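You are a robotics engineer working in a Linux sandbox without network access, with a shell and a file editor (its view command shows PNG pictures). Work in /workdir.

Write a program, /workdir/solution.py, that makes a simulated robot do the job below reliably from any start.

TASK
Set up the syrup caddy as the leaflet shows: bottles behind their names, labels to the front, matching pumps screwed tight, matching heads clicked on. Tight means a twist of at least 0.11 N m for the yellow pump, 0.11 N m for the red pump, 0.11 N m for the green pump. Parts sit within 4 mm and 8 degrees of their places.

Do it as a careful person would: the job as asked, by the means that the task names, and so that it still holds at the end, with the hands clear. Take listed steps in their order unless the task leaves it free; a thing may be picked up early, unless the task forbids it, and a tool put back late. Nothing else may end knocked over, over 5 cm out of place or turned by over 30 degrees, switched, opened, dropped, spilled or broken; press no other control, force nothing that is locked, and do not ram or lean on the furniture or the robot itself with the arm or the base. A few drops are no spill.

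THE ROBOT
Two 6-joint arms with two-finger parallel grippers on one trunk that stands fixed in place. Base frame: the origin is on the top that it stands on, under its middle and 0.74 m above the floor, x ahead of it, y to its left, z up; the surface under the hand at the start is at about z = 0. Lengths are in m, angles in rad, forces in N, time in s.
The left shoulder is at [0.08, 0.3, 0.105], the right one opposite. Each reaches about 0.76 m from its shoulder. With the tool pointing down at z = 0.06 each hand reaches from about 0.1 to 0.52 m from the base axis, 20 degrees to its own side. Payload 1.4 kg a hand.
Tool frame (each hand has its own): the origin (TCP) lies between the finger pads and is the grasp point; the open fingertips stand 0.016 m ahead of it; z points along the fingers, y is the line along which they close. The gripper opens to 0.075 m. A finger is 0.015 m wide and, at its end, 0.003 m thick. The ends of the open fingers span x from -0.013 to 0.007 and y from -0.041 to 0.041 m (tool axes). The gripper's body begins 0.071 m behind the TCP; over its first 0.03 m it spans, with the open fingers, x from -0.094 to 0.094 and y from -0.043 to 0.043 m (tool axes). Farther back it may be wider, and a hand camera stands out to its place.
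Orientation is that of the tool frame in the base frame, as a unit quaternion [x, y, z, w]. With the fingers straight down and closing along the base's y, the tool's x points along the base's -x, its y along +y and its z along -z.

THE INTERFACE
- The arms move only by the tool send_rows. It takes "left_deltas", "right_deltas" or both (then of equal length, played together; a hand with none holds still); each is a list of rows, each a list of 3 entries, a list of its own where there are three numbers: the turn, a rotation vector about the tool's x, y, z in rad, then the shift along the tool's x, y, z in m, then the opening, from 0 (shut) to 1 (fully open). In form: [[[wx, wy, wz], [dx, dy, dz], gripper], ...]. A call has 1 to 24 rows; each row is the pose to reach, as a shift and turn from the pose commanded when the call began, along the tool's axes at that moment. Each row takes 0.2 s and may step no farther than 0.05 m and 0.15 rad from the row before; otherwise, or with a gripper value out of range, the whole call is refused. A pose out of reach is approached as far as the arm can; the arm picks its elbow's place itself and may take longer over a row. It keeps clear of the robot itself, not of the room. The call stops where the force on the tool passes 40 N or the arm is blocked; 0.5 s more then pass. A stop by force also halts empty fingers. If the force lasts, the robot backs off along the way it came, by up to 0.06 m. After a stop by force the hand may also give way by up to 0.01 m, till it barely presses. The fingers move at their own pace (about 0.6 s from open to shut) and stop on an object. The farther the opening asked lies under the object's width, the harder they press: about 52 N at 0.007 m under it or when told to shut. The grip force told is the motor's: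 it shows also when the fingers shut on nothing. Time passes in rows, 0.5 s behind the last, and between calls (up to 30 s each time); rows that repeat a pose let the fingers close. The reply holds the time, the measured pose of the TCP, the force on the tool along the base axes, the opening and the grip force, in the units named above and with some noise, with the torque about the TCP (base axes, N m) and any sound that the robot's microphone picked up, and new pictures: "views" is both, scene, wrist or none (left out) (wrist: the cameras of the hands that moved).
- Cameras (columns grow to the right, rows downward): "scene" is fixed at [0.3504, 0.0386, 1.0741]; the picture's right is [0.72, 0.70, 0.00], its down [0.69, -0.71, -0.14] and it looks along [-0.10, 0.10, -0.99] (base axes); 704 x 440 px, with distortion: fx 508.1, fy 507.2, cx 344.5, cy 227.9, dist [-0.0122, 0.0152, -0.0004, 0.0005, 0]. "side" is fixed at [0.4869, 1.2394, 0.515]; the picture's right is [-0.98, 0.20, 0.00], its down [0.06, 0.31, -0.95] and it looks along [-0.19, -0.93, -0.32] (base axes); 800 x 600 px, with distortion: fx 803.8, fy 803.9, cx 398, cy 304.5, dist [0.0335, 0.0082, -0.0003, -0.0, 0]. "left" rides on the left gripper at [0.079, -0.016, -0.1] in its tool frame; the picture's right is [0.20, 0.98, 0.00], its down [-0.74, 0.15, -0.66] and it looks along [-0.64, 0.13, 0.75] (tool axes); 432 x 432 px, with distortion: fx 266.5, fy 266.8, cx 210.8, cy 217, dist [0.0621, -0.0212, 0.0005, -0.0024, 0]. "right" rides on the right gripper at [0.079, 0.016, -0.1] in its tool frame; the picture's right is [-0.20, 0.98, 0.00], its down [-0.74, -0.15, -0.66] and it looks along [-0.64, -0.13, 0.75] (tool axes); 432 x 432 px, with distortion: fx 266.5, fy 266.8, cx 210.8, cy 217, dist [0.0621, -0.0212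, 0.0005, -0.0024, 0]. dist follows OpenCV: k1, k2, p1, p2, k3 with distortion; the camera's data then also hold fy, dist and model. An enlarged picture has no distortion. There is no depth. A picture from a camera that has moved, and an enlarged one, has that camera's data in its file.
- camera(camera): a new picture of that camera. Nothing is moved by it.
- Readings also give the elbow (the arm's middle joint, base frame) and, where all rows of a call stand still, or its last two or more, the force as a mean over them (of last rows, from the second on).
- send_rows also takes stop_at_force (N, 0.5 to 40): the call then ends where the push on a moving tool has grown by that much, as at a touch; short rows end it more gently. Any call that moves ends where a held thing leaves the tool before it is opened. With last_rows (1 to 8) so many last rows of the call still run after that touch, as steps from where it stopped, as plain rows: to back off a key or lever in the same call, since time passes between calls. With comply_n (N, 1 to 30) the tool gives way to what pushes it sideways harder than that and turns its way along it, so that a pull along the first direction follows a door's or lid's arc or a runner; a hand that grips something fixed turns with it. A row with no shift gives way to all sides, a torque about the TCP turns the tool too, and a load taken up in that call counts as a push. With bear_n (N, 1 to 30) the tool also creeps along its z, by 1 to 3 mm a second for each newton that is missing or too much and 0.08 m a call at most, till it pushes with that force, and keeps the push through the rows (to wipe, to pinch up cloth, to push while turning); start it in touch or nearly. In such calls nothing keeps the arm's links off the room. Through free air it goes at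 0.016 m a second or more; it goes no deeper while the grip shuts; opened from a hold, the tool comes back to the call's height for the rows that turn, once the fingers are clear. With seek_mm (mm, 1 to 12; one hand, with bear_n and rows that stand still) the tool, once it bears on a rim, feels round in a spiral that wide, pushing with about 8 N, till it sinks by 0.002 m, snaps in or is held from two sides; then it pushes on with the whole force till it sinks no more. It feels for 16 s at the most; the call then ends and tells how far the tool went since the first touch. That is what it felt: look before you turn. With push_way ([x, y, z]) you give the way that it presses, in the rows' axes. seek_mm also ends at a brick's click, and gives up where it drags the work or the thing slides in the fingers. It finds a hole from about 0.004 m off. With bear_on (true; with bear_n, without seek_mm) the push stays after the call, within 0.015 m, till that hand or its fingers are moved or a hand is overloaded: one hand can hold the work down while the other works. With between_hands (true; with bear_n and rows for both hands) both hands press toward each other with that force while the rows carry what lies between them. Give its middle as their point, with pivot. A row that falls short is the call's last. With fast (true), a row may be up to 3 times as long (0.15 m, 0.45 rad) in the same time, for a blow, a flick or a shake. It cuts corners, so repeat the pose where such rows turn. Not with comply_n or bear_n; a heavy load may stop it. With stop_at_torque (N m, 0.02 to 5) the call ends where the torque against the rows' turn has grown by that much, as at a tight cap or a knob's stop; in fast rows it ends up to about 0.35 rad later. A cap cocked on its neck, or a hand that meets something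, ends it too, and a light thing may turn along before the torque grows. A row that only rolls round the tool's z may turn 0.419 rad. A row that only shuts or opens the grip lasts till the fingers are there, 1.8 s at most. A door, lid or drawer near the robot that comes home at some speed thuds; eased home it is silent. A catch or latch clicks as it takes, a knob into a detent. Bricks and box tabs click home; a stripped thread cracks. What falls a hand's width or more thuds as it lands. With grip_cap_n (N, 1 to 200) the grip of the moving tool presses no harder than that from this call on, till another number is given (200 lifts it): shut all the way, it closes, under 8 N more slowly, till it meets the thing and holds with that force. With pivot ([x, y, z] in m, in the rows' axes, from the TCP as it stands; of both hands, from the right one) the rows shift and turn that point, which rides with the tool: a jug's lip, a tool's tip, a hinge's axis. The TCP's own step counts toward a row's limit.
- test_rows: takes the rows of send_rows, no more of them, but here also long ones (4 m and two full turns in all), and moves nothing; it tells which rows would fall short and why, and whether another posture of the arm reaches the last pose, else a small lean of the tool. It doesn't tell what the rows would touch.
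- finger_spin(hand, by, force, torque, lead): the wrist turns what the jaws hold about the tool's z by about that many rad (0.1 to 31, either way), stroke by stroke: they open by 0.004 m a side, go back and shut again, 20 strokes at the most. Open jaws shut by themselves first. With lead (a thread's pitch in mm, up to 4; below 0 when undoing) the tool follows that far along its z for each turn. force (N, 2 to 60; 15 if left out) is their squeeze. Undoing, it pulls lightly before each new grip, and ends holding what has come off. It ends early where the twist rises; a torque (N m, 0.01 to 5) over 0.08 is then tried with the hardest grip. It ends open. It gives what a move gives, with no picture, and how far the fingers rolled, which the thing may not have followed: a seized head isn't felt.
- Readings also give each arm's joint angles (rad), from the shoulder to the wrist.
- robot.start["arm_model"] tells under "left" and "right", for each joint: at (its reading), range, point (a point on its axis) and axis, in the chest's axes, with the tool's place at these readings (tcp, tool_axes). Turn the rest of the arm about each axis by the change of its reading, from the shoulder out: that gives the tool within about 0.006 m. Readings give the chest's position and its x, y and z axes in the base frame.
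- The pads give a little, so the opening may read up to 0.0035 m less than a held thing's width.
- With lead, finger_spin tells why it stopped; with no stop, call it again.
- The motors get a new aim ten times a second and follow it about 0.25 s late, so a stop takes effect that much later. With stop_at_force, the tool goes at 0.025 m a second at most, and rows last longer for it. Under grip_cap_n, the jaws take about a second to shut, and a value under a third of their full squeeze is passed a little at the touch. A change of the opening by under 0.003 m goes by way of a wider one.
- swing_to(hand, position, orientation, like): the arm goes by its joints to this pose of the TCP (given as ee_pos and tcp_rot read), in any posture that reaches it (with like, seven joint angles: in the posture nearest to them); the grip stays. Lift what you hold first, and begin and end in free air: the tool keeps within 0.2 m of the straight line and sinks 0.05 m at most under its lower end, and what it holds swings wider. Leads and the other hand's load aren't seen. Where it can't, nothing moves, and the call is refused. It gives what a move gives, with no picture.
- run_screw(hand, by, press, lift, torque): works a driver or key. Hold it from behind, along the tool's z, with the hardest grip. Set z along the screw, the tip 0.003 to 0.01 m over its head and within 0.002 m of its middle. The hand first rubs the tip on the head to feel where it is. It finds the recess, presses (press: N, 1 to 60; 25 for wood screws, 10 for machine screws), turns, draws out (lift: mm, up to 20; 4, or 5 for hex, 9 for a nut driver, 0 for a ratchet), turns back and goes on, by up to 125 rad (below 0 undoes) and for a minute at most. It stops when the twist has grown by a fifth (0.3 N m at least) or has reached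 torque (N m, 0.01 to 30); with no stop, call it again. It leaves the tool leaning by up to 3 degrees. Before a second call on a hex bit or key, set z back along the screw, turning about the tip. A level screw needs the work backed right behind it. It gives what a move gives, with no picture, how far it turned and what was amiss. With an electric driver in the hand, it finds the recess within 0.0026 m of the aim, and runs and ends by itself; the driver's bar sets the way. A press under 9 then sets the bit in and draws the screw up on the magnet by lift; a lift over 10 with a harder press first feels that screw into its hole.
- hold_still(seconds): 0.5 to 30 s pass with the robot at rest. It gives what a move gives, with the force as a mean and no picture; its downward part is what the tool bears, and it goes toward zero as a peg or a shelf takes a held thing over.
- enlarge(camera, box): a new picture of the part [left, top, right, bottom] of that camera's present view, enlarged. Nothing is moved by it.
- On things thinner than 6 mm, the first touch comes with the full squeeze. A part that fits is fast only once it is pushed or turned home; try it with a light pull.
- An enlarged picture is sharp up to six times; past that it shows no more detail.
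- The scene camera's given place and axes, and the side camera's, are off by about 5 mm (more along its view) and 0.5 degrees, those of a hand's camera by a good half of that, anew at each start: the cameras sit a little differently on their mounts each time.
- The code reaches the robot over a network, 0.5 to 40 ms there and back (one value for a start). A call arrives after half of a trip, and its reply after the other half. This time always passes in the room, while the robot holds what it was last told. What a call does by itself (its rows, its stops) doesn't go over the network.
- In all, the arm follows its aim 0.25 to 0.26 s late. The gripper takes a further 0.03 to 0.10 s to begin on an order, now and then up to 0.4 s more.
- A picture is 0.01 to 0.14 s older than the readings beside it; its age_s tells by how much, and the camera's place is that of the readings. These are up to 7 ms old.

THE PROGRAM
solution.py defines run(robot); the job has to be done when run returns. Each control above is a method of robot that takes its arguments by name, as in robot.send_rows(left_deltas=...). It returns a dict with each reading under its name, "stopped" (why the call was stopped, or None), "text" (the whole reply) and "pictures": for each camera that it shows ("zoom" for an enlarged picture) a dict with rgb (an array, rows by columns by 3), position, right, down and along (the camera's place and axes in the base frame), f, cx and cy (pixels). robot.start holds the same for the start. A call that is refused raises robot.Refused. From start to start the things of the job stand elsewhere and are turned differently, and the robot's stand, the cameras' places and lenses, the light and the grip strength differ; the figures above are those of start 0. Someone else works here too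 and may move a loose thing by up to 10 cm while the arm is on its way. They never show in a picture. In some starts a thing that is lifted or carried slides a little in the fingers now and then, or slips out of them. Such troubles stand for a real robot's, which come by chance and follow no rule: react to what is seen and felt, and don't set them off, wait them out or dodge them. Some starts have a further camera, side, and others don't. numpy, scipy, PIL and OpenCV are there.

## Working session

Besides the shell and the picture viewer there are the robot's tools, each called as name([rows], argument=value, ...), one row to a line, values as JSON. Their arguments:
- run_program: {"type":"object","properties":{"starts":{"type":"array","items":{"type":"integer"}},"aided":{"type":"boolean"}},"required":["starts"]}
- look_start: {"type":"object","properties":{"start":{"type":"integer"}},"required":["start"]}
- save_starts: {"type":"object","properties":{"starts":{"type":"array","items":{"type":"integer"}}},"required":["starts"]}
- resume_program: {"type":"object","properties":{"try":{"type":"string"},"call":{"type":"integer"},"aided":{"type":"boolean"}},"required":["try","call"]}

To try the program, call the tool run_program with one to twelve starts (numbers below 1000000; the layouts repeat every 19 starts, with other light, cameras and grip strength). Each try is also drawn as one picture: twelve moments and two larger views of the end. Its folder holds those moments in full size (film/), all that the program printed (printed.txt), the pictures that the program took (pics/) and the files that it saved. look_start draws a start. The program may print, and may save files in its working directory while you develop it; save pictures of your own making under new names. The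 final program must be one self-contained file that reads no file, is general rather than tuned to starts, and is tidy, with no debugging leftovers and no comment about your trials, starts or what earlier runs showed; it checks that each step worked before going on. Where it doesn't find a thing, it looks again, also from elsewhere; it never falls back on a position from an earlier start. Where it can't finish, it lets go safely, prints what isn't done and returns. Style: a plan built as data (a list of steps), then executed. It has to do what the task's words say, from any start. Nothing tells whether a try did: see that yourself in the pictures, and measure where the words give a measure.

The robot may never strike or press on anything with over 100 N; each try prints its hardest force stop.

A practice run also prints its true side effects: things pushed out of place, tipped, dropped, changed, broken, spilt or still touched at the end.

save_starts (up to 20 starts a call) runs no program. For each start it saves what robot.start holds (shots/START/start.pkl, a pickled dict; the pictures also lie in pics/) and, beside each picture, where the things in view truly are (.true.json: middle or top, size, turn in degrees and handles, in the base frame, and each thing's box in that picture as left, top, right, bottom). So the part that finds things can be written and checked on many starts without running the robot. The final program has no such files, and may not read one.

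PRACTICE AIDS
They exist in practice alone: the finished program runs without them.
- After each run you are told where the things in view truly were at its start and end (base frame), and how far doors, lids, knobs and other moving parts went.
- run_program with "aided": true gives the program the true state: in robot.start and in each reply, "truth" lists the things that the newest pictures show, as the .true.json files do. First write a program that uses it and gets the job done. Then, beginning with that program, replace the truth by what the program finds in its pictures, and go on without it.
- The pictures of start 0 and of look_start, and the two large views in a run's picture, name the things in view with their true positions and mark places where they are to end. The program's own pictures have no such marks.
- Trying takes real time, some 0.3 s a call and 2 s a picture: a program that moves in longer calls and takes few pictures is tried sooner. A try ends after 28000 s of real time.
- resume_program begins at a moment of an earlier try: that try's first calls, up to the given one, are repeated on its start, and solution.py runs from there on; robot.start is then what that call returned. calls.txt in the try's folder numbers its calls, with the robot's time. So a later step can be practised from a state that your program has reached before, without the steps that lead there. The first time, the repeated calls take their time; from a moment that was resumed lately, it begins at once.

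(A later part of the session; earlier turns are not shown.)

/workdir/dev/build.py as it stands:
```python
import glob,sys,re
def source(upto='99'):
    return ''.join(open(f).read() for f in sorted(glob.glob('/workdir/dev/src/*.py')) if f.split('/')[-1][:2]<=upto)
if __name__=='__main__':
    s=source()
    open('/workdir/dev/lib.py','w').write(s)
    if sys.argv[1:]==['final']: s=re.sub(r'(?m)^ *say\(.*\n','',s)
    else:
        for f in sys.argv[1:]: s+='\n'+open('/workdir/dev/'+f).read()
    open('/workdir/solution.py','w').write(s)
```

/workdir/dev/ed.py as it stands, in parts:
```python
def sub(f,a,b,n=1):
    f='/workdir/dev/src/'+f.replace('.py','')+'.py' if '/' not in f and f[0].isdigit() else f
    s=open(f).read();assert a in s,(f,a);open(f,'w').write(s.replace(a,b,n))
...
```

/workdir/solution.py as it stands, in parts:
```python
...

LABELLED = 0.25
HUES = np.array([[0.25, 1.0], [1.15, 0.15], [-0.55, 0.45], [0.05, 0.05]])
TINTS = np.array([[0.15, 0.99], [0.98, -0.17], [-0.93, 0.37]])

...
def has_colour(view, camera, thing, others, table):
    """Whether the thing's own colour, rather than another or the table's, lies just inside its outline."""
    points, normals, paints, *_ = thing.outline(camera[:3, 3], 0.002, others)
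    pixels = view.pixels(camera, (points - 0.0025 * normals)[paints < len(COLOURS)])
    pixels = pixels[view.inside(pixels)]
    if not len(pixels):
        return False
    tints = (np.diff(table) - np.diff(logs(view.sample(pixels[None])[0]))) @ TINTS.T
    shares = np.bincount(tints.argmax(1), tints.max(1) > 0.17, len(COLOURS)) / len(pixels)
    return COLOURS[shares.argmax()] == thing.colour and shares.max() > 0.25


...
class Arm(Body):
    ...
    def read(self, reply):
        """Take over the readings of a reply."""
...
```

```bash
cd /workdir/dev; cat src/80_job.py
```

```text
# ---------------------------------------------------------------- taking, carrying and setting down

def seat(world, thing):
    """What the thing belongs on, and its pose there."""
    caddy = world.need('caddy')
    if thing.kind == 'bottle':
        return caddy, shift(world.slots[thing.colour], 0, SLOT_FLOOR)
    if thing.kind == 'pump':
        return world.need(f'{thing.colour} bottle'), shift(0, 0, PUMP_LOOSE)
    pump = world.need(f'{thing.colour} pump')
    return pump, upright(HEAD_SEAT * UP, yaw_of(caddy.at) - yaw_of(pump.at))


def seat_pose(world, thing):
    base, local = seat(world, thing)
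    return level(base.at @ local)


def tipped_poses(world, thing):
    """A fallen thing's poses on free spots near it, tipped toward upright."""
    spots = world.free_spots(thing, world)
    spots = spots[np.argsort(norm(spots - thing.at[:3, 3], axis=1))[:48:2]]
    tipped = [tip @ thing.rest() for tip in HANDLING[thing.stance].tips]
    tipped = [raised(at, -corners(thing.moved(at))[:, 2].min() + thing.solids()[0].radius) for at in tipped]
    return (pose(p=spots)[:, None, None] @ spun(np.eye(4), 20)[:, None] @ tipped).reshape(-1, 4, 4)


def errand(world, thing):
    """The poses in which the thing may be taken and set where it goes next, and the heights that free it from both."""
    handling, source = HANDLING[thing.stance], thing.resting(thing.at)
    sources = spun(source) if thing.stance == 'pump' else source[None]
    if handling.tips:
        targets = tipped_poses(world, thing)
    else:
        targets = spun(seat_pose(world, thing)) if thing.kind == 'pump' else seat_pose(world, thing)[None]
    return sources, targets, handling.lift if thing.at[2, 3] < 0.004 or thing.kind == 'pump' else handling.drop, handling.drop


def holds(arm, thing):
    return -0.0045 < arm.gap - HANDLING[thing.stance].width < (0.006 if thing.stance in FALLEN else 0.002)


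def see(world, arm, things, focus=None):
    """Look at these things with the hand's camera; they have to be near where they were thought to be."""
    for _ in range(2):
        seen = world.look(arm, things, np.vstack([corners(thing) for thing in things]) if focus is None else focus)
        missed = [thing for thing in things if thing not in seen]
        if not missed:
            return
        for thing in missed:
            world.belief.loosen(thing, 4 * drift(thing))
    for thing in missed:
        if thing.colour and thing.parent is None:
            world.lose(thing)
    raise Trouble(f'the {missed[0].name} is not where it was thought to be')


def close_in(world, thing, move):
    """Come down on the thing, watching it, and shut the fingers on it; gives the grasp aimed at and the hand's miss of it."""
    arm, handling = move.arm, HANDLING[thing.stance]
    world.make_ready(arm)
    grasp = inv(thing.at) @ move.source @ move.grasp
    world.travel(arm, approach(arm, thing.at @ grasp, handling.hover)[-1], move.opening)
    see(world, arm, [thing])
    way_down = approach(arm, thing.at @ grasp, handling.hover)[::-1]
    if world.room(arm, move.opening, without=[thing], leeway=LEEWAY).clearance(way_down[:-2]).min() < 0.001:
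        raise Trouble(f'the hand does not get down to the {thing.name}')
    arm.follow(way_down[:-2], 0.02)
    see(world, arm, [thing])
    arm.settle(thing.at @ grasp, 0.0012)
    between_pads = twist(np.eye(4), inv(arm.at) @ thing.at @ grasp) * [1, 0, 1, 0, 1, 0]
    arm.grip(handling.width - 0.009, handling.squeeze)
    if not holds(arm, thing):
        raise Trouble(f'the fingers missed the {thing.name}')
    return grasp, between_pads


def take(world, thing, move):
    """Grasp the thing and lift it clear of what it stood on."""
    arm = move.arm
    grasp, between_pads = close_in(world, thing, move)
    thing.origin = thing.resting(thing.at @ grasp @ inv(move.grasp)), move.lift
    own = np.kron(np.eye(2), move.grasp[:3, :3])
    world.belief.put(thing, arm, nudge(np.eye(4), between_pads) @ inv(move.grasp),
                     own.T @ spread(0.6, 0.6, 0.6, 0.6 if thing.stance in ('bottle', 'pump') else 10) @ own)
    arm.follow(arm.joints(raised(arm.at, np.linspace(0, move.lift, 12))), 0.015)
    see(world, arm, [thing])


def carry(world, arm, thing, goal):
    """Take the held thing to a pose in free air."""
    room = world.room(arm, arm.gap, load=thing, hold=thing.local)
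    for margin in (MARGIN, MARGIN / 2, MARGIN / 4):
        path = load_path(room, thing, thing.local, thing.at, goal, margin)
        if path is not None:
            return arm.follow(path, 0.025)
    raise Trouble(f'there is no clear way for the {thing.name}')


def lower(arm, thing, goal, force=0.0):
    """Move the held thing straight to a pose; tells how far it stayed above it."""
    path = arm.joints(between(thing.at, goal, 0.004) @ inv(thing.local))
    if slack(path).min() < 0:
        raise Trouble(f'the arm does not reach with the {thing.name}')
    arm.follow(np.vstack([path, arm.straining(path[-1], force)]), 0.008, free=False)
    return thing.at[2, 3] - goal[2, 3]


def feel_way(arm, thing, goal, radius, wag):
    """Let the held thing, resting on a rim, circle and wag about its goal so that it finds the way down."""
    turns = np.linspace(0, 6 * np.pi, 60)
    width = np.minimum(turns / turns[-1] * 1.5, (turns[-1] - turns) / 1.5).clip(0, 1)
    circles = np.c_[radius * np.cos(turns), radius * np.sin(turns), np.zeros((60, 3)), wag * np.sin(1.7 * turns)]
    arm.follow(arm.joints(nudge(goal, circles * width[:, None]) @ inv(thing.local)), 0.6 * radius, free=False)
    say('   feel', thing.name, round(1000 * (thing.at[2, 3] - goal[2, 3]), 1))
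    return thing.at[2, 3] - goal[2, 3]


def let_go(world, arm, thing, base, local):
    """Open the hand and raise it; a finger that lies under the thing is drawn out first."""
    handling = HANDLING[thing.stance]
    arm.grip(handling.opening)
    world.belief.put(thing, base, local, 2 * ON_TABLE if base is None else SEATS[base.kind])
    world.belief.loosen(world.things['caddy'], spread(0.7, 0, 0, 0.3))
    thing.stance = thing.stance if base is None else thing.kind
    if abs(arm.at[2, 1]) > 0.5:
        arm.follow(arm.joints(between(arm.at, arm.at @ shift(0, 0, -0.03), 0.004)), 0.005)
    arm.follow(approach(arm, arm.at, handling.hover), 0.02)


def set_down(world, arm, thing, spot, drop):
    """Leave the held thing on a free place."""
    carry(world, arm, thing, raised(spot, drop))
    world.look(arm, [thing], corners(thing))
    arm.settle(raised(spot, drop), 0.0012, thing)
    lower(arm, thing, raised(spot, -0.0015))
    let_go(world, arm, thing, None, spot)


def shift_aside(world, thing, move):
    take(world, thing, move)
    set_down(world, move.arm, thing, move.target, move.drop)
    see(world, move.arm, [thing])


def choose(world, find_move):
    """A move from that function, found with the arms out of each other's way and with its arm's errors known."""
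    move = find_move()
    if not move and not all(arm.parked for arm in world.arms):
        for arm in world.arms:
            world.park(arm)
        move = find_move()
    while move and move.arm not in world.trained:
        world.make_ready(move.arm)
        move = choose(world, find_move)
    return move


def bring(world, thing):
    """Get the thing into a hand and over its target, setting it down on the way if the grasp has to change."""
    for _ in range(3):
        move = choose(world, lambda: direct_move(world, thing, *errand(world, thing)))
        if move:
            take(world, thing, move)
            carry(world, move.arm, thing, raised(move.target, move.drop))
            return move
        move = choose(world, lambda: detour(world, thing, *errand(world, thing)))
        if not move:
            break
        shift_aside(world, thing, move)
    raise Trouble(f'no hand can take the {thing.name} to its place')


def ready_to_take(world, name):
    """The thing of that name; a bottle or a head that has fallen is first turned back onto its base."""
    for _ in range(4):
        thing = world.need(name)
        if not HANDLING[thing.stance].tips:
            return thing
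        move = bring(world, thing)
        set_down(world, move.arm, thing, move.target, move.drop)
        world.lose(thing)
        survey(world)
    raise Trouble(f'the {name} does not stay upright')


def line_up(world, arm, thing, height, within, focus=None):
    """Bring the held thing exactly over its seat, watching both; gives a function for the poses over that seat."""
    def over(gap):
        at = raised(seat_pose(world, thing), gap)
        return upright(at[:3, 3], yaw_of(thing.at)) if thing.kind == 'pump' else at

    for _ in range(4):
        in_sight = arm.lens.inside(arm.lens.pixels(arm.camera.at, over(0.0)[:3, 3]), 12)
        see(world, arm, [thing, seat(world, thing)[0]] if in_sight else [thing], focus)
        miss = twist(thing.at, over(height))
        if slack(arm.joints(over(height) @ inv(thing.local))) < 0:
            raise Trouble(f'the arm does not reach with the {thing.name}')
        arm.settle(over(height), within, thing)
        if norm(miss[:3]) < 0.0025 and norm(miss[3:]) < 1.5 * DEG:
            break
    return over


def inspect(world, thing, points, normals):
    """Look at these points on a thing's sides."""
    see(world, world.aim_at(points, normals), [thing])


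def free_hand(world, arm):
    """Put back what the hand holds, or leave it on what lies below, and raise the hand."""
    thing = world.load_of(arm)
    if thing and holds(arm, thing):
        spot, lift = thing.origin
        try:
            room = world.room(arm, arm.gap, load=thing, hold=thing.local)
            way_up = arm.joints(raised(arm.at, np.linspace(0, HANDLING[thing.stance].drop, 30)))
            way_up = way_up[:(slack(np.vstack([way_up, HIGHEST])) > 0).argmin()]
            if len(way_up):
                arm.follow(way_up[:np.minimum(room.clearance(way_up), 0.006).argmax() + 1], 0.01)
            return set_down(world, arm, thing, spot, lift)
        except Trouble:
            if thing.parent is arm:
                try:
                    arm.follow(approach(arm, arm.at, min(-corners(thing)[:, 2].min(), 0) - 0.002), 0.005, False, stop_at_force=5)
                except Trouble:
                    pass
    if thing and thing.parent is arm:
        world.lose(thing)
    if thing or arm.asked < arm.gap - 0.002:
        arm.grip(min(arm.gap + 0.018, FULL_OPENING))
    if arm.at[2, 3] < 0.2:
        arm.follow(approach(arm, arm.at, 0.05), 0.02)


# ---------------------------------------------------------------- the steps of the job

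THREAD_PITCH = 0.003
RUNNING_TWIST = 0.13
SEAL_TWIST = 0.12
FINAL_TWIST = 0.24
WRIST_FRICTION = 0.06
NOTCH, FINE_NOTCH = 7.5 * DEG, 2 * DEG


def raise_hands(world, _):
    """Draw both hands up from among the things, sidestepping where the leaflet stands over them."""
    search(world, world.scene, world.view('scene'), 'leaflet', world.robot_parts())
    along = np.linspace(0, 1, 25)[:, None]
    steps = [np.zeros(3)] + [rot(2, way) @ [length, 0, 0] for length in (0.04, 0.08, 0.12) for way in np.arange(12) * np.pi / 6]
    steps = [step for step in steps if all(step @ level(leaflet.at)[:3, 1] < 0.025 for leaflet in world.things.values())]
    for arm in world.arms:
        room = Room(arm, list(world.things.values()) + world.robot_parts(arm), arm.gap)
        ways = [arm.eased(pose(p=along * step + along ** late * 0.08 * UP) @ arm.at) for step in steps for late in (1, 4)]
        gaps = np.minimum([room.clearance(way) for way in ways], 0.03)
        merits = gaps.mean(1) + 3 * np.minimum(gaps - gaps[:, :1], 0).min(1) - 0.00006 * np.arange(len(ways))
        arm.follow(ways[merits.argmax()], 0.02)


def find_everything(world, _):
    survey(world)
    for name in NAMES:
        world.need(name)


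def read_names(world, name):
    """Learn from the caddy's plates which side is its front, and which bottle belongs where."""
    caddy = world.need(name)
    world.plates[:] = -1
    world.make_ready(world.nearest_arm(caddy))
    for _ in range(5):
        for side, hues in enumerate(world.plates):
            orders = [order for order in permutations(range(3)) if (hues == order).sum() >= 2]
            if len(orders) == 1:
                world.turn_frame(caddy, side * np.pi)
                world.slots = {COLOURS[hue]: (k - 1) * SLOT_PITCH for k, hue in enumerate(orders[0])}
                return
        sides = [side for side in range(2) if (world.plates[side] == len(COLOURS)).sum() < 2] or [0, 1]
        frames = caddy.at @ pose(rot(2, np.array(sides) * np.pi))
        points = place(frames, np.array([[x, -0.042, 0.021] for x in (-SLOT_PITCH, 0, SLOT_PITCH)]))
        inspect(world, caddy, points.reshape(-1, 3), np.repeat(-frames[:, :3, 1], 3, 0))
    raise Trouble('the names on the caddy could not be read')


def find_label(world, bottle, by_sight):
    """Turn the bottle's frame so that its front is the label: the face that shows it, or the last one left."""
    for blank in np.array([0.25, 0.25, 0.3, 0.4, 0.6, 0.7, 0.8]) * LABELLED:
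        scores = world.faces[bottle.name]
        left = np.flatnonzero(~(scores < blank))
        if (scores > LABELLED).any() or len(left) == 1 and not by_sight:
            face = left[np.nan_to_num(scores[left]).argmax()]
            world.faces[bottle.name] = np.roll(scores, -face)
            return world.turn_frame(bottle, face * np.pi / 2)
        if not len(left):
            scores[:], left = np.nan, np.arange(4)
        frames = bottle.at @ pose(rot(2, left * np.pi / 2))
        points = place(frames, np.array([[x, -0.027, z] for x in (-0.012, 0.012) for z in (0.034, 0.072)]))
        inspect(world, bottle, points.reshape(-1, 3), np.repeat(-frames[:, :3, 1], 4, 0))
    raise Trouble(f'the label of the {bottle.name} could not be found')


def filled(world):
    """The world as it will be with the bottles and pumps in the caddy."""
    later = copy.copy(world)
    later.things = {thing.name: thing.moved(thing.at) for thing in world.things.values()}
    for thing in [later.need(f'{colour} {kind}') for kind in ('bottle', 'pump') for colour in COLOURS]:
        thing.local = seat_pose(later, thing)
    return later


def free_head(world, name):
    """Move a head to open ground if the filled caddy would keep the hands from it."""
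    head, later = ready_to_take(world, name), filled(world)
    if head.parent is None and not direct_move(later, later.things[name], *errand(later, head)):
        move = choose(world, lambda: detour(world, head, *errand(filled(world), head), filled(world)))
        if not move:
            raise Trouble(f'no hand can take the {name}')
        shift_aside(world, head, move)


def seated(world, thing):
    base, local = seat(world, thing)
    miss = twist(local, thing.local)
    return thing.parent is base and norm(miss[:3]) < 0.004 and norm(miss[3:5]) < 7 * DEG and (abs(miss[5]) < 7 * DEG or thing.kind == 'pump')


def check_seated(world, thing):
    if not seated(world, thing):
        raise Trouble(f'the {thing.name} does not sit right')


def stand_bottle(world, name):
    bottle = ready_to_take(world, name)
    find_label(world, bottle, False)
    if not seated(world, bottle):
        arm = bring(world, bottle).arm
        for _ in range(3):
            over = line_up(world, arm, bottle, 0.034, 0.0006, corners(bottle))
            entered = lower(arm, bottle, over(0.018)) < 0.005 or feel_way(arm, bottle, over(0.021), 0.004, 5 * DEG) < 0.0035
            if entered and lower(arm, bottle, over(-0.002)) < 0.007:
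                break
            lower(arm, bottle, over(0.038))
        else:
            raise Trouble(f'the {name} does not go into its pocket')
        let_go(world, arm, bottle, *seat(world, bottle))
        see(world, arm, [bottle])
    find_label(world, bottle, True)
    check_seated(world, bottle)


def insert_pump(world, name):
    pump = ready_to_take(world, name)
    if pump.parent is seat(world, pump)[0]:
        return
    arm = bring(world, pump).arm
    over = line_up(world, arm, pump, 0.106, 0.0012)
    if lower(arm, pump, over(0.04)) > 0.006:
        raise Trouble(f'the {name} does not go into the neck')
    for _ in range(3):
        see(world, arm, [pump])
        arm.settle(over(0.03), 0.0008, pump)
        if lower(arm, pump, over(-0.002)) < 0.006 or feel_way(arm, pump, over(0.001), 0.003, 0) < 0.003:
            break
        lower(arm, pump, over(0.034))
    else:
        raise Trouble(f'the {name} does not come down on the neck')
    let_go(world, arm, pump, *seat(world, pump))
    see(world, arm, [pump])


def stroke_for(world, pump):
    """The arm and the grasp that turn the collar farthest, and the grasp's headings from first to last."""
    strokes = []
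    for arm in world.arms:
        x, y, _ = pump.at[:3, 3] - arm.home[:3, 3]
        headings = np.arctan2(y, x) + np.arange(105, -106, -7.5) * DEG
        costs = rate(world, arm, pump, COLLAR_GRASPS, upright(pump.at[:3, 3] - 0.005 * UP, headings), 0.012)
        for k, able in enumerate(np.isfinite(costs)):
            runs = np.split(np.arange(len(able)), np.flatnonzero(np.diff(able)) + 1)
            strokes += [(len(run) - 4 * k - 20 * np.hypot(x, y), arm, COLLAR_GRASPS[k], headings[run])
                        for run in runs if able[run[0]] and len(run) > 4]
    if not strokes:
        raise Trouble(f'no hand can turn the {pump.name}')
    return max(strokes, key=lambda stroke: stroke[0])[1:]


def screw_pump(world, name):
    """Turn the collar stroke by stroke, until it is down and resists the final twist."""
    pump, handling = world.need(name), HANDLING['pump']
    arm, grasp, headings = stroke_for(world, pump)
    first, span = headings[0], np.ptp(headings)

    def tools(turned):
        return raised(upright(pump.at[:3, 3], first - turned) @ grasp, -turned * THREAD_PITCH / (2 * np.pi))

    def felt():
        return arm.reply[f'{arm.hand}_wrist_torque'][2]

    def resists(start, end, step, torque):
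        """Turn clockwise through this part of the stroke; tells whether the collar resisted with that twist."""
        path = [arm.straining(q, 2.0) for q in arm.joints(tools(np.linspace(start, end, 30)[1:]))]
        try:
            arm.follow(np.array(path), step, False, stop_at_torque=torque)
        except Trouble:
            if 'torque' not in (arm.reply['stopped'] or ''):
                raise
            return True
        return felt() > torque + WRIST_FRICTION

    world.make_ready(arm)
    world.travel(arm, approach(arm, tools(0.0), handling.hover)[-1], handling.opening)
    see(world, arm, [pump])
    arm.follow(approach(arm, tools(0.0), handling.hover)[::-1], 0.02)
    resisted, tight = False, False
    for _ in range(int(7 * np.pi / span) + 3):
        world.belief.loosen(pump, spread(0.3, 1.0, 0.7, 0))
        see(world, arm, [pump])
        arm.settle(tools(0.0), 0.0008)
        last = resisted or pump.local[2, 3] < PUMP_TIGHT + 0.0008
        arm.grip(0.0, FULL_SQUEEZE if last else handling.squeeze)
        if not holds(arm, pump):
            raise Trouble(f'the fingers missed the {name}')
        if last:
            done, notch, resisted = 0.0, FINE_NOTCH, False
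            while done + notch < span and not resisted:
                resisted, done = resists(done, done + notch, 0.007, FINAL_TWIST), done + notch
                notch = NOTCH if felt() < SEAL_TWIST else FINE_NOTCH
        else:
            resisted = resists(0, span, 0.018, RUNNING_TWIST)
        turned = (first - yaw_of(arm.at @ inv(grasp)) + 0.5) % (2 * np.pi) - 0.5
        say('   stroke', last, resisted, round(turned / DEG), round(pump.local[2, 3] * 1000, 1), round(lean_of(-arm.at) / DEG), arm.reply['stopped'] and 'stop', arm.reply[f'{arm.hand}_wrist_torque'][2])
        tight = last and resisted
        arm.grip(handling.opening)
        if not tight:
            arm.follow(arm.joints(tools(np.linspace(turned, 0, 30))), 0.02)
        pump.local[2, 3] = max(pump.local[2, 3] - turned * THREAD_PITCH / (2 * np.pi), PUMP_TIGHT)
        if tight:
            break
    world.belief.loosen(pump, spread(0.3, 1.0, 0.7, 0))
    see(world, arm, [pump])
    arm.follow(approach(arm, arm.at, handling.hover), 0.02)
    if not tight or pump.local[2, 3] > PUMP_TIGHT + 0.002:
        raise Trouble(f'the {name} does not screw down tight')


def turn_head(world, head):
    """Turn a head that has clicked on askew until its spout points to the front."""
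    handling, goal = HANDLING['head'], seat_pose(world, head)
    move = choose(world, lambda: direct_move(world, head, level(head.at)[None], goal[None], 0.03, 0.03))
    if not move:
        raise Trouble(f'no hand can turn the {head.name}')
    arm = move.arm
    close_in(world, head, move)
    ends = [upright(head.at[:3, 3], yaw_of(at)) for at in (head.at, goal)]
    try:
        arm.follow(arm.joints(between(*ends, turn=0.03) @ inv(ends[0]) @ arm.at), 0.006, False, stop_at_torque=0.1)
    finally:
        let_go(world, arm, head, *seat(world, head))
    see(world, arm, [head])


def click_head(world, name):
    head = ready_to_take(world, name)
    pump = seat(world, head)[0]
    if head.parent is pump:
        around = place(head.at, np.array([[0.013, 0, 0], [0, 0.013, 0], [-0.013, 0, 0], [0, -0.013, 0]]))
        inspect(world, head, around, unit(around - head.at[:3, 3]))
        if head.local[2, 3] < HEAD_SEAT + 0.004:
            if not seated(world, head):
                turn_head(world, head)
            return check_seated(world, head)
    arm = bring(world, head).arm
    for force in (14, 18, 22):
        top = corners(pump)[corners(pump)[:, 2] > pump.at[2, 3] - 0.001]
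        over = line_up(world, arm, head, 0.014, 0.0004, np.vstack([corners(head), top]))
        lower(arm, head, over(0.007))
        arm.grip(0.0)
        lower(arm, head, over(0.0), force)
        say('   press', round((head.at[2, 3] - over(0.0)[2, 3]) * 1000, 1), arm.heard)
        snapped = 'snap' in arm.heard
        lower(arm, head, over(0.0))
        if snapped:
            break
        lower(arm, head, over(0.016))
    else:
        raise Trouble(f'the {name} does not click on')
    let_go(world, arm, head, *seat(world, head))
    see(world, arm, [head])
    check_seated(world, head)


def check_caddy(world, _):
    """Look the finished caddy over from above; what has come loose is taken off the list of things done."""
    survey(world)
    for colour in COLOURS:
        for kind in ('bottle', 'pump', 'head'):
            world.need(f'{colour} {kind}')
```

```bash
cd /workdir/dev; python3 - <<'E'
from ed import *
sub('35_reading',"shares.max() > 0.25","shares.max() > COLOURED[thing.kind]")
sub('35_reading',"LABELLED = 0.25\n","LABELLED = 0.25\nCOLOURED = {'bottle': 0.16, 'pump': 0.23, 'head': 0.35}\n")
E
python3 build.py log.py harness.py r2.py; python3 -c "import ast;ast.parse(open('/workdir/solution.py').read())"; cat src/20_shapes.py src/30_vision.py
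```

```text
# ---------------------------------------------------------------- shapes of the things

PAINTS = ('yellow', 'red', 'green', 'dark', 'white', 'any')
COLOURS = PAINTS[:3]
OWN = 'own'


class Solid:
    """The convex hull of some points (mm), swollen by a radius. Without a paint it only hides and blocks."""

    def __init__(self, points, paint=None, radius=0.0, trust=1.0, foot=None, turned=False):
        points = np.asarray(points, float) * MM
        self.centre, self.half = (points.max(0) + points.min(0)) / 2, np.ptp(points, axis=0) / 2 + radius * MM
        self.corner = self.half[0] if turned else radius * MM
        hull = ConvexHull(points)
        self.points = points[hull.vertices]
        self.planes = np.unique(hull.equations.round(6), axis=0) - [0, 0, 0, radius * MM]
        self.paint, self.radius, self.trust = paint, radius * MM, trust
        self.foot = -np.inf if foot is None else foot * MM
        self.middle = self.points.mean(0)
        self.reach = norm(self.points - self.middle, axis=1).max() + self.radius

    def rim(self, eye):
        """Starts and ends of the pieces of the silhouette from that eye."""
        ahead = unit(self.middle - eye)
        across = unit(np.cross(ahead, [0.31, 0.57, 0.76]))
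        rays = self.points - eye
        flat = rays @ np.c_[across, np.cross(ahead, across)] / np.maximum(rays @ ahead, 1e-3)[:, None]
        order = cv2.convexHull((flat * 1000).astype(np.float32), returnPoints=False).ravel()
        return self.points[order], self.points[np.roll(order, -1)]

    def distance(self, points):
        """Signed distance to the upright box or cylinder around this solid."""
        out = abs(points - self.centre) - self.half
        x, y = out[:, 0] + self.corner, out[:, 1] + self.corner
        side = np.hypot(np.maximum(x, 0), np.maximum(y, 0)) + np.minimum(np.maximum(x, y), 0) - self.corner
        return np.hypot(np.maximum(side, 0), np.maximum(out[:, 2], 0)) + np.minimum(np.maximum(side, out[:, 2]), 0)

    def hides(self, eye, points, margin):
        """Whether the sight line from the eye to each point passes through this solid."""
        height = self.planes[:, :3] @ eye + self.planes[:, 3] - margin
        slope = (points - eye) @ self.planes[:, :3].T
        cut = -height / np.where(abs(slope) < 1e-12, 1e-12, slope)
        enter = np.where(slope < 0, cut, 0).max(1)
        leave = np.where(slope >= 0, cut, 1).min(1)
        return (enter < leave) & (enter < 1)


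def block(x, y, z, paint=None, radius=0.0, **more):
    corners = [(a, b, c) for a in (x[0] + radius, x[1] - radius) for b in (y[0] + radius, y[1] - radius)
               for c in (z[0] + radius, z[1] - radius)]
    return Solid(corners, paint, radius, **more)


def lathe(profile, paint=None, radius=0.0, sides=32, **more):
    """A round solid from (radius, height) pairs."""
    turn = np.arange(sides) * 2 * np.pi / sides
    rings = [np.c_[r * np.cos(turn), r * np.sin(turn), np.full(sides, z)] for r, z in profile]
    return Solid(np.vstack(rings), paint, radius, turned=True, **more)


class Frame:
    """A closed line (mm) on a face, anticlockwise as seen from outside: a label, a plate or a pocket's rim."""

    def __init__(self, corners, paint, trust=1.0, least=0.15):
        self.points = np.asarray(corners, float) * MM
        self.middle = self.points.mean(0)
        self.facing = unit(np.cross(self.points[1] - self.points[0], self.points[2] - self.points[1]))
        self.paint, self.trust, self.least, self.radius, self.foot = paint, trust, least, 0.0, -np.inf

    def rim(self, eye):
        seen = len(self.points) if unit(eye - self.middle) @ self.facing > self.least else 0
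        return self.points[:seen], np.roll(self.points, -1, 0)[:seen]


def plate(x, y, z, paint, **more):
    return Frame([(x[0], y, z[0]), (x[1], y, z[0]), (x[1], y, z[1]), (x[0], y, z[1])], paint, **more)


def patch(x, y, z, paint, **more):
    return Frame([(x[0], y[0], z), (x[1], y[0], z), (x[1], y[1], z), (x[0], y[1], z)], paint, **more)


def ring(r, z, paint, facing=1, **more):
    turn = facing * np.arange(32) * np.pi / 16
    return Frame(np.c_[r * np.cos(turn), r * np.sin(turn), np.full(32, z)], paint, **more)


# Every thing has z up and its front (names, label, spout) toward -y.
SLOT_PITCH = 0.09
SLOT_FLOOR = 0.009
CADDY_HEIGHT = 0.036
BOTTLE_HEIGHT = 0.124
COLLAR_HEIGHT = 0.020
TUBE_LENGTH = 0.092
PUMP_LOOSE = 0.116
PUMP_TIGHT = 0.110
HEAD_SEAT = 0.0355
HEAD_HEIGHT = 0.021
STAND_HEIGHT = 0.112
STAND_PITCH = 0.062
LEAFLET_LEAN = 30 * DEG

SHAPES = {
    'caddy': [block((-135, 135), (-40, 40), (0, 36), 'dark', 1.5, foot=5)]
    + [patch((x - 27.2, x + 27.2), (-27.2, 27.2), 35.8, 'any', trust=0.3) for x in (-90, 0, 90)]
    + [plate((x - 36, x + 36), -40.3, (9.6, 32), 'any', trust=0.5, least=0.25) for x in (-90, 0, 90)],
    'bottle': [block((-24.6, 24.6), (-24.6, 24.6), (0.3, 90), OWN, 6.0, trust=0.5),
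               lathe([(22, 90), (14, 106)]), lathe([(13, 106), (13, 124)], 'any', trust=0.3),
               ring(16.5, 109.7, 'any', trust=0.5), ring(13, 124, 'any', trust=0.5), ring(10.5, 124, 'any', trust=0.5),
               Frame([(-21, -24.7, 85), (21, -24.7, 85), (24.7, -21, 85), (24.7, 21, 85), (21, 24.7, 85),
                      (-21, 24.7, 85), (-24.7, 21, 85), (-24.7, -21, 85)], OWN, trust=0.5, least=0.85)],
    'pump': [lathe([(17.3, 0), (17.3, 18.5), (15.8, 20)], OWN),
             lathe([(8.5, 20), (8.5, 35.5)], 'any', trust=0.5),
             lathe([(4.5, 35.5), (4.5, 44), (3, 46)], 'any', trust=0.5),
             lathe([(8.5, 0), (8.5, -12), (2.75, -24)]),
             lathe([(2.75, -24), (2.75, -89), (1.8, -92)], 'any', sides=16)],
    'head': [lathe([(11.9, 0), (11.9, 19), (10.3, 20.8)], OWN),
             block((-3.8, 3.8), (-35.9, -8), (12.3, 19.2), OWN, 1.5), ring(6, 0, 'any', facing=-1, least=0.5)],
    'stand': [block((-100, 100), (-25, 25), (109, 112), 'any'), block((-100, 100), (-40, 40), (0, 3), 'any'),
              block((-100, -97), (-25, 25), (3, 109), 'any'), block((97, 100), (-25, 25), (3, 109), 'any')],
    'leaflet': [block((-210, 210), (0, 3), (0, 305), 'white')],
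    'wall': [block((-1500, 1500), (115, 300), (0, 900))],
    'foot': [lathe([(42, 0), (42, 140)]), block((-40, 40), (-100, 100), (0, 6))],
    'post': [lathe([(50, 0), (50, 105)]), lathe([(34, 105), (34, 150)])],
    'pole': [lathe([(24, 0), (24, 900)], sides=12)],
    'upper arm': [block((-38, 38), (-45, 45), (-35, 300))],
    'forearm': [block((-35, 280), (-40, 40), (-35, 95))],
    'wrist': [block((-35, 102), (-36, 36), (-38, 38)), block((-35, 50), (-40, 40), (30, 108))],
    'hand': [block((-94, 10), (-62, 62), (-88, -50)), block((-76, -12), (-32, 32), (-170, -85)),
             block((-50, 8), (-52, 52), (-50, 16)), block((-15, 105), (-36, 36), (-132, -85))],
}

# How things rest on the table after a fall, each about the point where it is best taken.
FALLEN = {
    'lying bottle': pose(rot(1, 90 * DEG), (-0.066, 0, 0.0246)),
    'lying pump': pose(rot(1, 87 * DEG), (-0.0125, 0, 0.017)),
    'left-side head': pose(rot(0, 13 * DEG) @ rot(1, 90 * DEG), (-0.0104, 0, 0.0119)),
    'right-side head': pose(rot(0, 13 * DEG) @ rot(1, -90 * DEG), (0.0104, 0, 0.0119)),
    'upturned head': pose(rot(1, 180 * DEG), (0, 0, 0.0208)),
}


class Thing(Body):
    """A body with the shape of some kind of thing, in some colour; its stance is its kind unless it has fallen."""

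    def __init__(self, kind, colour=None, local=None, parts=None):
        super().__init__(local)
        self.kind, self.colour, self.stance = kind, colour, kind
        self.parts = SHAPES[kind] if parts is None else parts
        self.name, self.origin = f'{colour} {kind}' if colour else kind, None

    def moved(self, at, stance=None):
        twin = Thing(self.kind, self.colour, at, self.parts)
        twin.stance = stance or self.stance
        return twin

    def rest(self):
        """Its pose when it rests on the table's origin."""
        return FALLEN.get(self.stance, np.eye(4))

    def resting(self, at):
        """That pose of it, rid of any lean that its stance doesn't have."""
        return level(at @ inv(self.rest())) @ self.rest()

    def solids(self):
        return [part for part in self.parts if isinstance(part, Solid)]

    def outline(self, eye, step, others=()):
        """Points on the edges seen from the eye, their outward normals, paints and trusts."""
        at = self.at
        local = place(inv(at), eye[None])[0]
        found = [np.zeros((0, 9))]
        for part in self.parts:
            if part.paint is None:
                continue
            starts, ends = part.rim(local)
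            if not len(starts):
                continue
            lengths = norm(ends - starts, axis=1)
            passed = np.cumsum(lengths)
            count = int(np.clip(passed[-1] / step, 12, 240))
            along = (np.arange(count) + 0.5) * passed[-1] / count
            k = np.searchsorted(passed, along)
            tangents = unit(ends - starts)[k]
            points = ends[k] - tangents * (passed[k] - along)[:, None]
            normals = unit(np.cross(tangents, points - local))
            normals *= np.sign(((points - part.middle) * normals).sum(1))[:, None]
            points = points + part.radius * normals
            seen = points[:, 2] > part.foot
            paints = np.full(count, PAINTS.index(self.colour if part.paint == OWN else part.paint))
            trusts = np.full(count, part.trust)
            for solid in self.solids():
                if solid is not part and solid.paint is not None:
                    seen &= ~solid.hides(local, points + 0.0012 * unit(local - points), 0.0)
                    if solid.paint == part.paint == OWN:
                        same = solid.hides(local, local + 2 * (points - local), 0.0005)
                        paints[same], trusts[same] = PAINTS.index('any'), 0.1 * part.trust
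            found.append(np.c_[points, normals, paints, trusts, np.full(count, self.parts.index(part))][seen])
        rows = np.vstack(found)
        points, normals = place(at, rows[:, :3]), rows[:, 3:6] @ at[:3, :3].T
        seen = ~hidden(eye, points, others)
        return points[seen], normals[seen], rows[seen, 6].astype(int), rows[seen, 7], rows[seen, 8].astype(int)


def fingers(opening):
    """The fingers and their rails as the hand's camera sees them."""
    tip = [(-6.2, 0, 16), (-6.2, 2, 16), (6, 0, 16), (6, 2.8, 16), (-40.3, 1, -25), (-40.3, 3, -25), (6.4, 1, -25),
           (6.4, 10, -25), (4.4, 10, -25)]
    root = [(-34, 1, -18), (-34, 5, -18), (6.4, 1, -18), (6.4, 9, -18), (-70, 2, -55), (-70, 12, -55), (9, 2, -55),
            (9, 24, -55)]
    parts = [block((-94, 12), (-70, 70), (-85, -53))]
    for side in (-1, 1):
        tip_at, root_at = ((np.array(points) + [0, opening / MM / 2, 0]) * [1, side, 1] for points in (tip, root))
        parts += [Solid(tip_at, 'dark', foot=-16), Solid(root_at)]
    return parts


def corners(thing):
    return place(thing.at, np.vstack([solid.points for solid in thing.solids()]))


def hidden(eye, points, things, margin=0.001):
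    """Whether any of the things stands between the eye and each point."""
    covered = np.zeros(len(points), bool)
    rays = unit(points - eye)
    for thing in things:
        at = thing.at
        back = inv(at)
        local_eye, local_points = place(back, eye[None])[0], place(back, points)
        for solid in thing.solids():
            near = norm(np.cross(rays, place(at, solid.middle[None])[0] - eye), axis=1) < solid.reach + margin
            if near.any():
                covered[near] |= solid.hides(local_eye, local_points[near], margin)
    return covered


# ---------------------------------------------------------------- fitting outlines to pictures

# How each paint shows in the logarithms of red, green and blue.
PAINT_AXES = np.array([[0.4, 0.6, -1.0], [1.0, -0.8, -0.2], [-1.0, 1.0, 0.0], [-0.2, -0.2, -0.2], [-1.3, 0.1, 1.5],
                       [0.33, 0.33, 0.33]], np.float32)
WHITE, ANY = PAINTS.index('white'), PAINTS.index('any')
LEAST_POINTS = 12


def logs(rgb):
    return np.log(rgb + np.float32(14))


class View:
    """A picture without distortion, and the pose that its camera reports."""

    def __init__(self, picture):
        self.f, self.centre = picture['f'], np.array([picture['cx'], picture['cy']])
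        self.rgb = picture['rgb']
        self.size = np.array(self.rgb.shape[1::-1])
        if picture.get('dist') is not None:
            lens = np.array([[self.f, 0, picture['cx']], [0, self.f, picture['cy']], [0, 0, 1]])
            given = lens.copy()
            given[1, 1] = picture.get('fy', self.f)
            maps = cv2.initUndistortRectifyMap(given, np.array(picture['dist'], float), None, lens,
                                               tuple(self.size), cv2.CV_32FC1)
            self.rgb = cv2.remap(self.rgb, *maps, cv2.INTER_CUBIC, borderMode=cv2.BORDER_REPLICATE)
        self.smooth = cv2.GaussianBlur(self.rgb.astype(np.float32), (0, 0), 0.8)
        axes = np.array([picture['right'], picture['down'], picture['along']]).T
        self.told = pose(Rotation.from_matrix(axes).as_matrix(), picture['position'])
        self.slopes = {}

    def remade(self, rgb, f, centre):
        view = copy.copy(self)
        view.rgb, view.f, view.centre, view.size, view.slopes = rgb, f, centre, np.array(rgb.shape[1::-1]), {}
        view.smooth = cv2.GaussianBlur(rgb.astype(np.float32), (0, 0), 0.8)
        return view

    def around(self, pixels, border):
        """The part of the view around these pixels."""
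        low = np.clip(pixels.min(0) - border, 0, self.size - 8).astype(int)
        high = np.clip(pixels.max(0) + border, low + 8, self.size).astype(int)
        return self.remade(self.rgb[low[1]:high[1], low[0]:high[0]], self.f, self.centre - low)

    def patched(self, parts, zoom):
        """The view blown up, with enlarged views of its parts laid over it."""
        rgb = cv2.resize(self.rgb, None, fx=zoom, fy=zoom, interpolation=cv2.INTER_CUBIC)
        f, centre = self.f * zoom, (self.centre + 0.5) * zoom - 0.5
        for part in parts:
            warp = np.c_[np.eye(2) * f / part.f, centre - part.centre * f / part.f]
            below = cv2.warpAffine(rgb, warp, tuple(part.size), flags=cv2.WARP_INVERSE_MAP, borderMode=cv2.BORDER_REPLICATE)
            matched = cv2.convertScaleAbs(part.rgb, alpha=below.mean() / part.rgb.mean())
            cv2.warpAffine(matched, warp, rgb.shape[1::-1], rgb, cv2.INTER_LINEAR, cv2.BORDER_TRANSPARENT)
        return self.remade(rgb, f, centre)

    def pixels(self, camera, points):
        local = (points - camera[:3, 3]) @ camera[:3, :3]
        return local[..., :2] / np.maximum(local[..., 2:], 1e-5) * self.f + self.centre

    def inside(self, pixels, border=2):
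        return ((pixels >= border) & (pixels < self.size - 1 - border)).all(-1)

    def span(self, camera, at, length):
        """The angle that a length at that pose spans, with some pixels added."""
        return length / norm(at[:3, 3] - camera[:3, 3]) + 1.5 / self.f

    def shows(self, camera, points, others):
        """Whether each point lies in the picture and is hidden by none of the other things."""
        return self.inside(self.pixels(camera, points), 4) & ~hidden(camera[:3, 3], points, others)

    def nearest(self, pixels, stride=1):
        column, row = np.moveaxis(np.clip(np.rint(pixels / stride), 0, (self.size - 1) // stride).astype(int), -1, 0)
        return row, column

    def sample(self, pixels):
        pixels = pixels.astype(np.float32)
        return cv2.remap(self.smooth, pixels[..., 0], pixels[..., 1], cv2.INTER_LINEAR,
                         borderMode=cv2.BORDER_REPLICATE)

    def edges(self, pixels, normals, paints, reach):
        """Offsets along each normal, and how much each offset looks like a step off that paint."""
        offsets = np.arange(-np.ceil(reach) - 2.5, np.ceil(reach) + 2.6, 0.5)
        line = pixels[:, None] + offsets[:, None] * normals[:, None]
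        side = 1.5 * normals[:, None, ::-1] * [1, -1]
        colours = (self.sample(line - side) + self.sample(line) + self.sample(line + side)) / 3
        tone = np.einsum('nsc,nc->ns', logs(colours), PAINT_AXES[paints])
        fitting = np.where(paints[:, None] == ANY, 1, np.clip((tone[:, :-8] - tone[:, 8:]) / 0.15, 0, 1))
        steep = norm(colours[:, 5:-3] - colours[:, 3:-5], axis=-1)
        before, here, after = steep[:, :-2], steep[:, 1:-1], steep[:, 2:]
        peak = (here > before) & (here >= after)
        exact = offsets[5:-5] + 0.25 * (before - after) / np.minimum(before - 2 * here + after, -1e-6)
        return np.where(peak, exact, 0), peak * fitting[:, 1:-1] * here ** 2 / (here ** 2 + 7.0 ** 2), here

    def agreement(self, pixels, normals, paints, blur):
        """How well the picture shows an edge of that paint and direction at each of these pixels (0 to 1)."""
        stride = max(int(blur / 1.4), 1)
        if blur not in self.slopes:
            tones = cv2.GaussianBlur(logs(self.smooth), (0, 0), blur)[::stride, ::stride] @ PAINT_AXES.T
            slopes = np.stack(np.gradient(tones, axis=(1, 0)), -1) * np.float32(2.5 * np.hypot(blur, 1.2) / stride)
            tinted = norm(slopes[:, :, WHITE], axis=-1) > norm(slopes[:, :, ANY], axis=-1)
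            slopes[tinted, ANY], self.slopes[blur] = slopes[tinted, WHITE], slopes
        slope = self.slopes[blur][(*self.nearest(pixels, stride), paints)]
        fall = -(slope * normals).sum(-1)
        fall = np.where(paints == ANY, abs(fall), fall)
        steep = norm(slope, axis=-1) + 1e-6
        return np.clip(fall / steep, 0, 1) ** 4 * steep / (steep + 0.12) * self.inside(pixels)


def image_normals(camera, normals):
    return unit((normals @ camera[:3, :3])[..., :2])


class Fit:
    """The poses of a camera and of things that put the things' outlines on the edges in its views.

    doubt is the joint covariance of the poses given; reach is how far off, in rad, an edge may be at most.
    With guess, a pose of the first thing, the fit begins there.
    support tells for each thing the share of its edge points that were met; merit rates the whole fit likewise.
    """

    def __init__(self, views, camera, things, doubt, others, reach, guess=None):
        self.camera, self.things = camera, [thing.moved(thing.at) for thing in things]
        first, prior = [camera] + [thing.at for thing in things], inv(doubt)
        self.covariance, self.doubt, self.reach = doubt, doubt, reach
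        self.support, self.merit = {thing.name: 0.0 for thing in things}, 0.0
        if guess is not None:
            self.things[0].local = guess
        self.nudges = self.moved_from(first)
        for span in (1.0, 0.5, 0.25, 0.1):
            if not self.gather(views, others, span):
                break
            step = self.solve(prior, self.nudges)
            self.camera = nudge(self.camera, step[:6])
            for i, thing in enumerate(self.things, 1):
                thing.correct(step[6 * i:6 * i + 6])
            self.nudges = self.moved_from(first)

    def moved_from(self, poses):
        return np.concatenate([twist(a, b) for a, b in zip(poses, [self.camera] + [thing.at for thing in self.things])])

    def gather(self, views, others, span):
        """Edge candidates around every outline point, and how the poses move those points."""
        eye, self.batches = self.camera[:3, 3], []
        sharpest = sorted(views, key=lambda view: -view.f)
        for i, thing in enumerate(self.things, 1):
            gap = max(5 * norm(thing.at[:3, 3] - eye) / sharpest[0].f, 0.0012)
            blockers = [other for other in self.things if other is not thing] + list(others)
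            points, normals, paints, trusts, parts = thing.outline(eye, gap, blockers)
            left = np.ones(len(points), bool)
            for view in sharpest:
                pixels = view.pixels(self.camera, points)
                use = left & view.inside(pixels, 4)
                left &= ~use
                if not use.any():
                    continue
                P, N = points[use], normals[use]
                depth = (P - eye) @ self.camera[:3, 2]
                scale = view.f / depth / norm((N @ self.camera[:3, :3])[:, :2], axis=1)
                J = np.zeros((len(P), 6 * len(self.things) + 6))
                J[:, :6] = -np.c_[N, np.cross(P - eye, N)]
                J[:, 6 * i:6 * i + 6] = np.c_[N, np.cross(P - thing.at[:3, 3], N)]
                noise = np.hypot(0.45, 0.00012 * scale)
                unsure = 3 * np.sqrt(((J @ self.doubt) * J).sum(1)) + 0.0015
                reach = np.maximum(span * np.minimum(unsure * scale, self.reach * view.f), 4 * noise)
                found = view.edges(pixels[use], image_normals(self.camera, N), paints[use], reach.max())
                self.batches.append(dict(name=thing.name, J=J * scale[:, None], edges=found, noise=noise, reach=reach,
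                                         trust=trusts[use], part=parts[use], view=view, points=P, normals=N, scale=scale))
        return bool(self.batches)

    def solve(self, prior, moved):
        """A robust least-squares step; each round picks the edge nearest to where the outline then lies."""
        step = np.zeros(len(moved))
        for tight in (0.6, 0.45, 0.35, 0.28, 0.22):
            A, b = prior.copy(), -prior @ moved
            for batch in self.batches:
                offsets, likeness, steep = batch['edges']
                width = np.maximum(tight * batch['reach'], 1.5 * batch['noise'])
                miss = offsets - (batch['J'] @ step)[:, None]
                merit = likeness * steep ** 0.5 / (1 + (miss / width[:, None]) ** 2)
                pick = np.arange(len(miss)), merit.argmax(1)
                batch['miss'], batch['like'] = miss[pick], likeness[pick]
                weight = batch['trust'] * batch['like'] / (1 + (miss[pick] / width) ** 2) ** 2 / batch['noise'] ** 2 / 6
                A += (batch['J'].T * weight) @ batch['J']
                b += (batch['J'].T * weight) @ offsets[pick]
            step = np.linalg.solve(A, b)
        self.covariance = inv(A)
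        names = np.concatenate([[batch['name']] * len(batch['miss']) for batch in self.batches])
        trust, like, miss, noise = (np.concatenate([batch[key] for batch in self.batches])
                                    for key in ('trust', 'like', 'miss', 'noise'))
        for name in set(names):
            mine = trust * (names == name)
            self.support[name] = mine @ ((like > 0.35) & (abs(miss) < 3 * noise)) / max(mine.sum(), LEAST_POINTS)
        self.merit = trust @ (np.minimum(like / 0.5, 1) / (1 + (miss / noise / 2.5) ** 4)) / max(trust.sum(), LEAST_POINTS)
        return step


def sharpest_view(views, camera, point):
    """The most enlarged view that shows the point."""
    return max(views, key=lambda view: view.f * view.inside(view.pixels(camera, point)))


def likely_poses(view, camera, thing, others, starts, doubt, keep=3):
    """Of the poses that doubt scatters round each start, a few different ones that agree best with the view."""
    eye, random, found = camera[:3, 3], np.random.default_rng(0), []
    scale = view.f / norm(starts[0][:3, 3] - eye)
    marks, gap = np.vstack([solid.points[::5] for solid in thing.solids()]), max(5 / scale, 0.002)
    width = np.sqrt(np.linalg.eigvalsh(doubt[:3, :3]).max()) * scale
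    for start in starts:
        near = view.around(view.pixels(camera, place(start, marks)), 4 * width + 30)
        points, normals, paints, trusts, _ = thing.moved(start).outline(eye, gap, others)
        use = near.inside(near.pixels(camera, points), -10)
        shown = use.sum() / max(len(thing.moved(start).outline(eye, gap)[0]), 1)
        use &= np.cumsum(use) % (use.sum() // 160 + 1) == 0
        if not use.any():
            continue
        points, normals, paints, trusts = points[use], image_normals(camera, normals[use]), paints[use], trusts[use]
        nudges = np.zeros((1, 6))
        for share, count in ((1.3, 900), (0.4, 400), (0.15, 300)):
            nudges = np.resize(nudges, (count, 6)) + share * random.multivariate_normal(np.zeros(6), doubt, count)
            pixels = near.pixels(camera, place(nudge(start, nudges) @ inv(start), points))
            blur = 2.0 ** np.clip(np.floor(np.log2(0.3 * share * width)), 0, 3)
            scores = near.agreement(pixels, normals, paints, blur) @ trusts / max(trusts.sum(), LEAST_POINTS)
            best = distinct(pixels, scores, 2 * blur, 12)
            nudges = nudges[best]
        found += [(score * shown / (0.7 * shown + 0.3), nudge(start, way)) for score, way in zip(scores[best], nudges)]
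    if not found:
        return []
    scores, poses = map(np.array, zip(*found))
    return list(poses[distinct(view.pixels(camera, place(poses, marks)), scores, max(3, 0.001 * scale), keep)])


def open_pixels(view, camera, things):
    """A mask of the view that leaves out its rim and these things."""
    mask = np.zeros(view.size[::-1], np.uint8)
    mask[2:-2, 2:-2] = 1
    for thing in things:
        for solid in thing.solids():
            points = place(thing.at, solid.middle + (solid.points - solid.middle) * (1 + solid.radius / solid.half.min()))
            depths = (points - camera[:3, 3]) @ camera[:3, 2]
            if (depths > 0.02).sum() > 2:
                hull = cv2.convexHull(view.pixels(camera, points[depths > 0.02]).astype(np.int32))
                cv2.fillConvexPoly(mask, hull, 0)
                cv2.polylines(mask, [hull], True, 0, int(0.008 * view.f / depths.max()) + 1)
    return mask


def sweep(view, camera, thing, spots, stances, step, mask, keep):
    """Of all the stances at all the spots, a step apart, a few different ones whose outlines agree best with the view."""
    eye, found = camera[:3, 3], []
    distance = np.median(norm(spots - eye, axis=1))
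    blur = max(np.round(0.45 * step * view.f / distance), 1)
    cells = np.floor(spots[:, :2] / (0.18 * distance)) @ [1, 1000]
    for cell in np.unique(cells):
        mine = spots[cells == cell]
        middle = mine.mean(0)
        for stance in stances:
            points, normals, paints, trusts, _ = thing.moved(shift(middle) @ stance).outline(eye, step)
            use = slice(None, None, len(points) // 70 + 1)
            pixels = view.pixels(camera, points[use] + (mine - middle)[:, None])
            weights = mask[view.nearest(pixels)] * trusts[use]
            agreed = (view.agreement(pixels, image_normals(camera, normals[use]), paints[use], blur) * weights).sum(1)
            scores = agreed / (0.7 * weights.sum(1) + 0.3 * trusts[use].sum())
            found += [(scores[k], shift(mine[k]) @ stance) for k in np.argsort(-scores)[:3]]
    scores, poses = map(np.array, zip(*found))
    marks = view.pixels(camera, place(poses, thing.solids()[0].points[::4]))
    return list(poses[distinct(marks, scores, 2.5 * step * view.f / distance, keep)])


def sweep_print(view, camera, thing, spots, stances, step, mask, keep):
    """Like sweep, for the leaflet: the poses in which its face covers most fine print and least plain ground."""
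    grey = cv2.GaussianBlur(view.rgb.astype(np.float32).mean(2), (0, 0), view.f / 650)
    detail = abs(grey - cv2.GaussianBlur(grey, (0, 0), view.f / 200)) / np.maximum(grey, np.median(grey))
    busy = np.minimum(cv2.blur((detail > 0.035).astype(np.float32), (round(view.f / 72),) * 2) / 0.3, 1)
    busy = np.where(mask, busy - 0.5, 0)
    face = thing.parts[0].centre + thing.parts[0].half * np.mgrid[-0.93:0.93:14j, 0:1, -0.9:0.9:10j].reshape(3, -1).T
    poses = pose(p=spots)[:, None] @ stances
    poses = poses[(poses[..., :3, 1] * unit(spots)[:, None]).sum(-1) > 0]
    scores = np.concatenate([busy[view.nearest(view.pixels(camera, place(some, face)))].mean(1)
                             for some in np.array_split(poses, 20)])
    say('   print', scores.max().round(3))
    best = distinct(place(poses, face[::9]), scores, 2.5 * step, keep)
    return [poses[k] for k in best if scores[k] > max(0.7 * scores.max(), 0.0)]


def distinct(pixels, scores, apart, count):
    """Indices of the best sets of pixels that lie some way from each other."""
    chosen, order = [], np.argsort(-scores)[:40 * count]
    while len(order) and len(chosen) < count:
        chosen.append(order[0])
        order = order[norm(pixels[order] - pixels[order[0]], axis=-1).mean(1) > apart]
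    return chosen


def aim_camera(view, camera, things, others, reach, roll):
    """The camera turned, within reach and roll (rad), so that the things' outlines agree best with the view."""
    eye = camera[:3, 3]
    rows = [thing.outline(eye, 8 * norm(thing.at[:3, 3] - eye) / view.f,
                          [other for other in things if other is not thing] + list(others)) for thing in things]
    points, normals, paints, trusts = (np.concatenate([row[k] for row in rows]) for k in range(4))
    use = view.inside(view.pixels(camera, points), -0.5 * reach * view.f)
    if not use.any():
        return camera
    use &= np.cumsum(use) % (use.sum() // 350 + 1) == 0
    blur = max(1.5, round(reach * view.f / 12))
    steps = np.arange(-reach, reach * 1.01, 1.5 * blur / view.f)
    rolls = np.linspace(-roll, roll, 2 * int(roll * 120 / blur) + 1) if roll * 120 >= blur else [0.0]
    turns = np.stack(np.meshgrid(steps, steps, rolls), -1).reshape(-1, 3)
    turns = Rotation.from_rotvec(turns).as_matrix()
    local = ((points[use] - eye) @ camera[:3, :3]) @ turns
    pixels = local[..., :2] / np.maximum(local[..., 2:], 1e-3) * view.f + view.centre
    score = view.agreement(pixels, image_normals(camera, normals[use]), paints[use], blur) @ trusts[use]
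    return camera @ pose(turns[score.argmax()])
```

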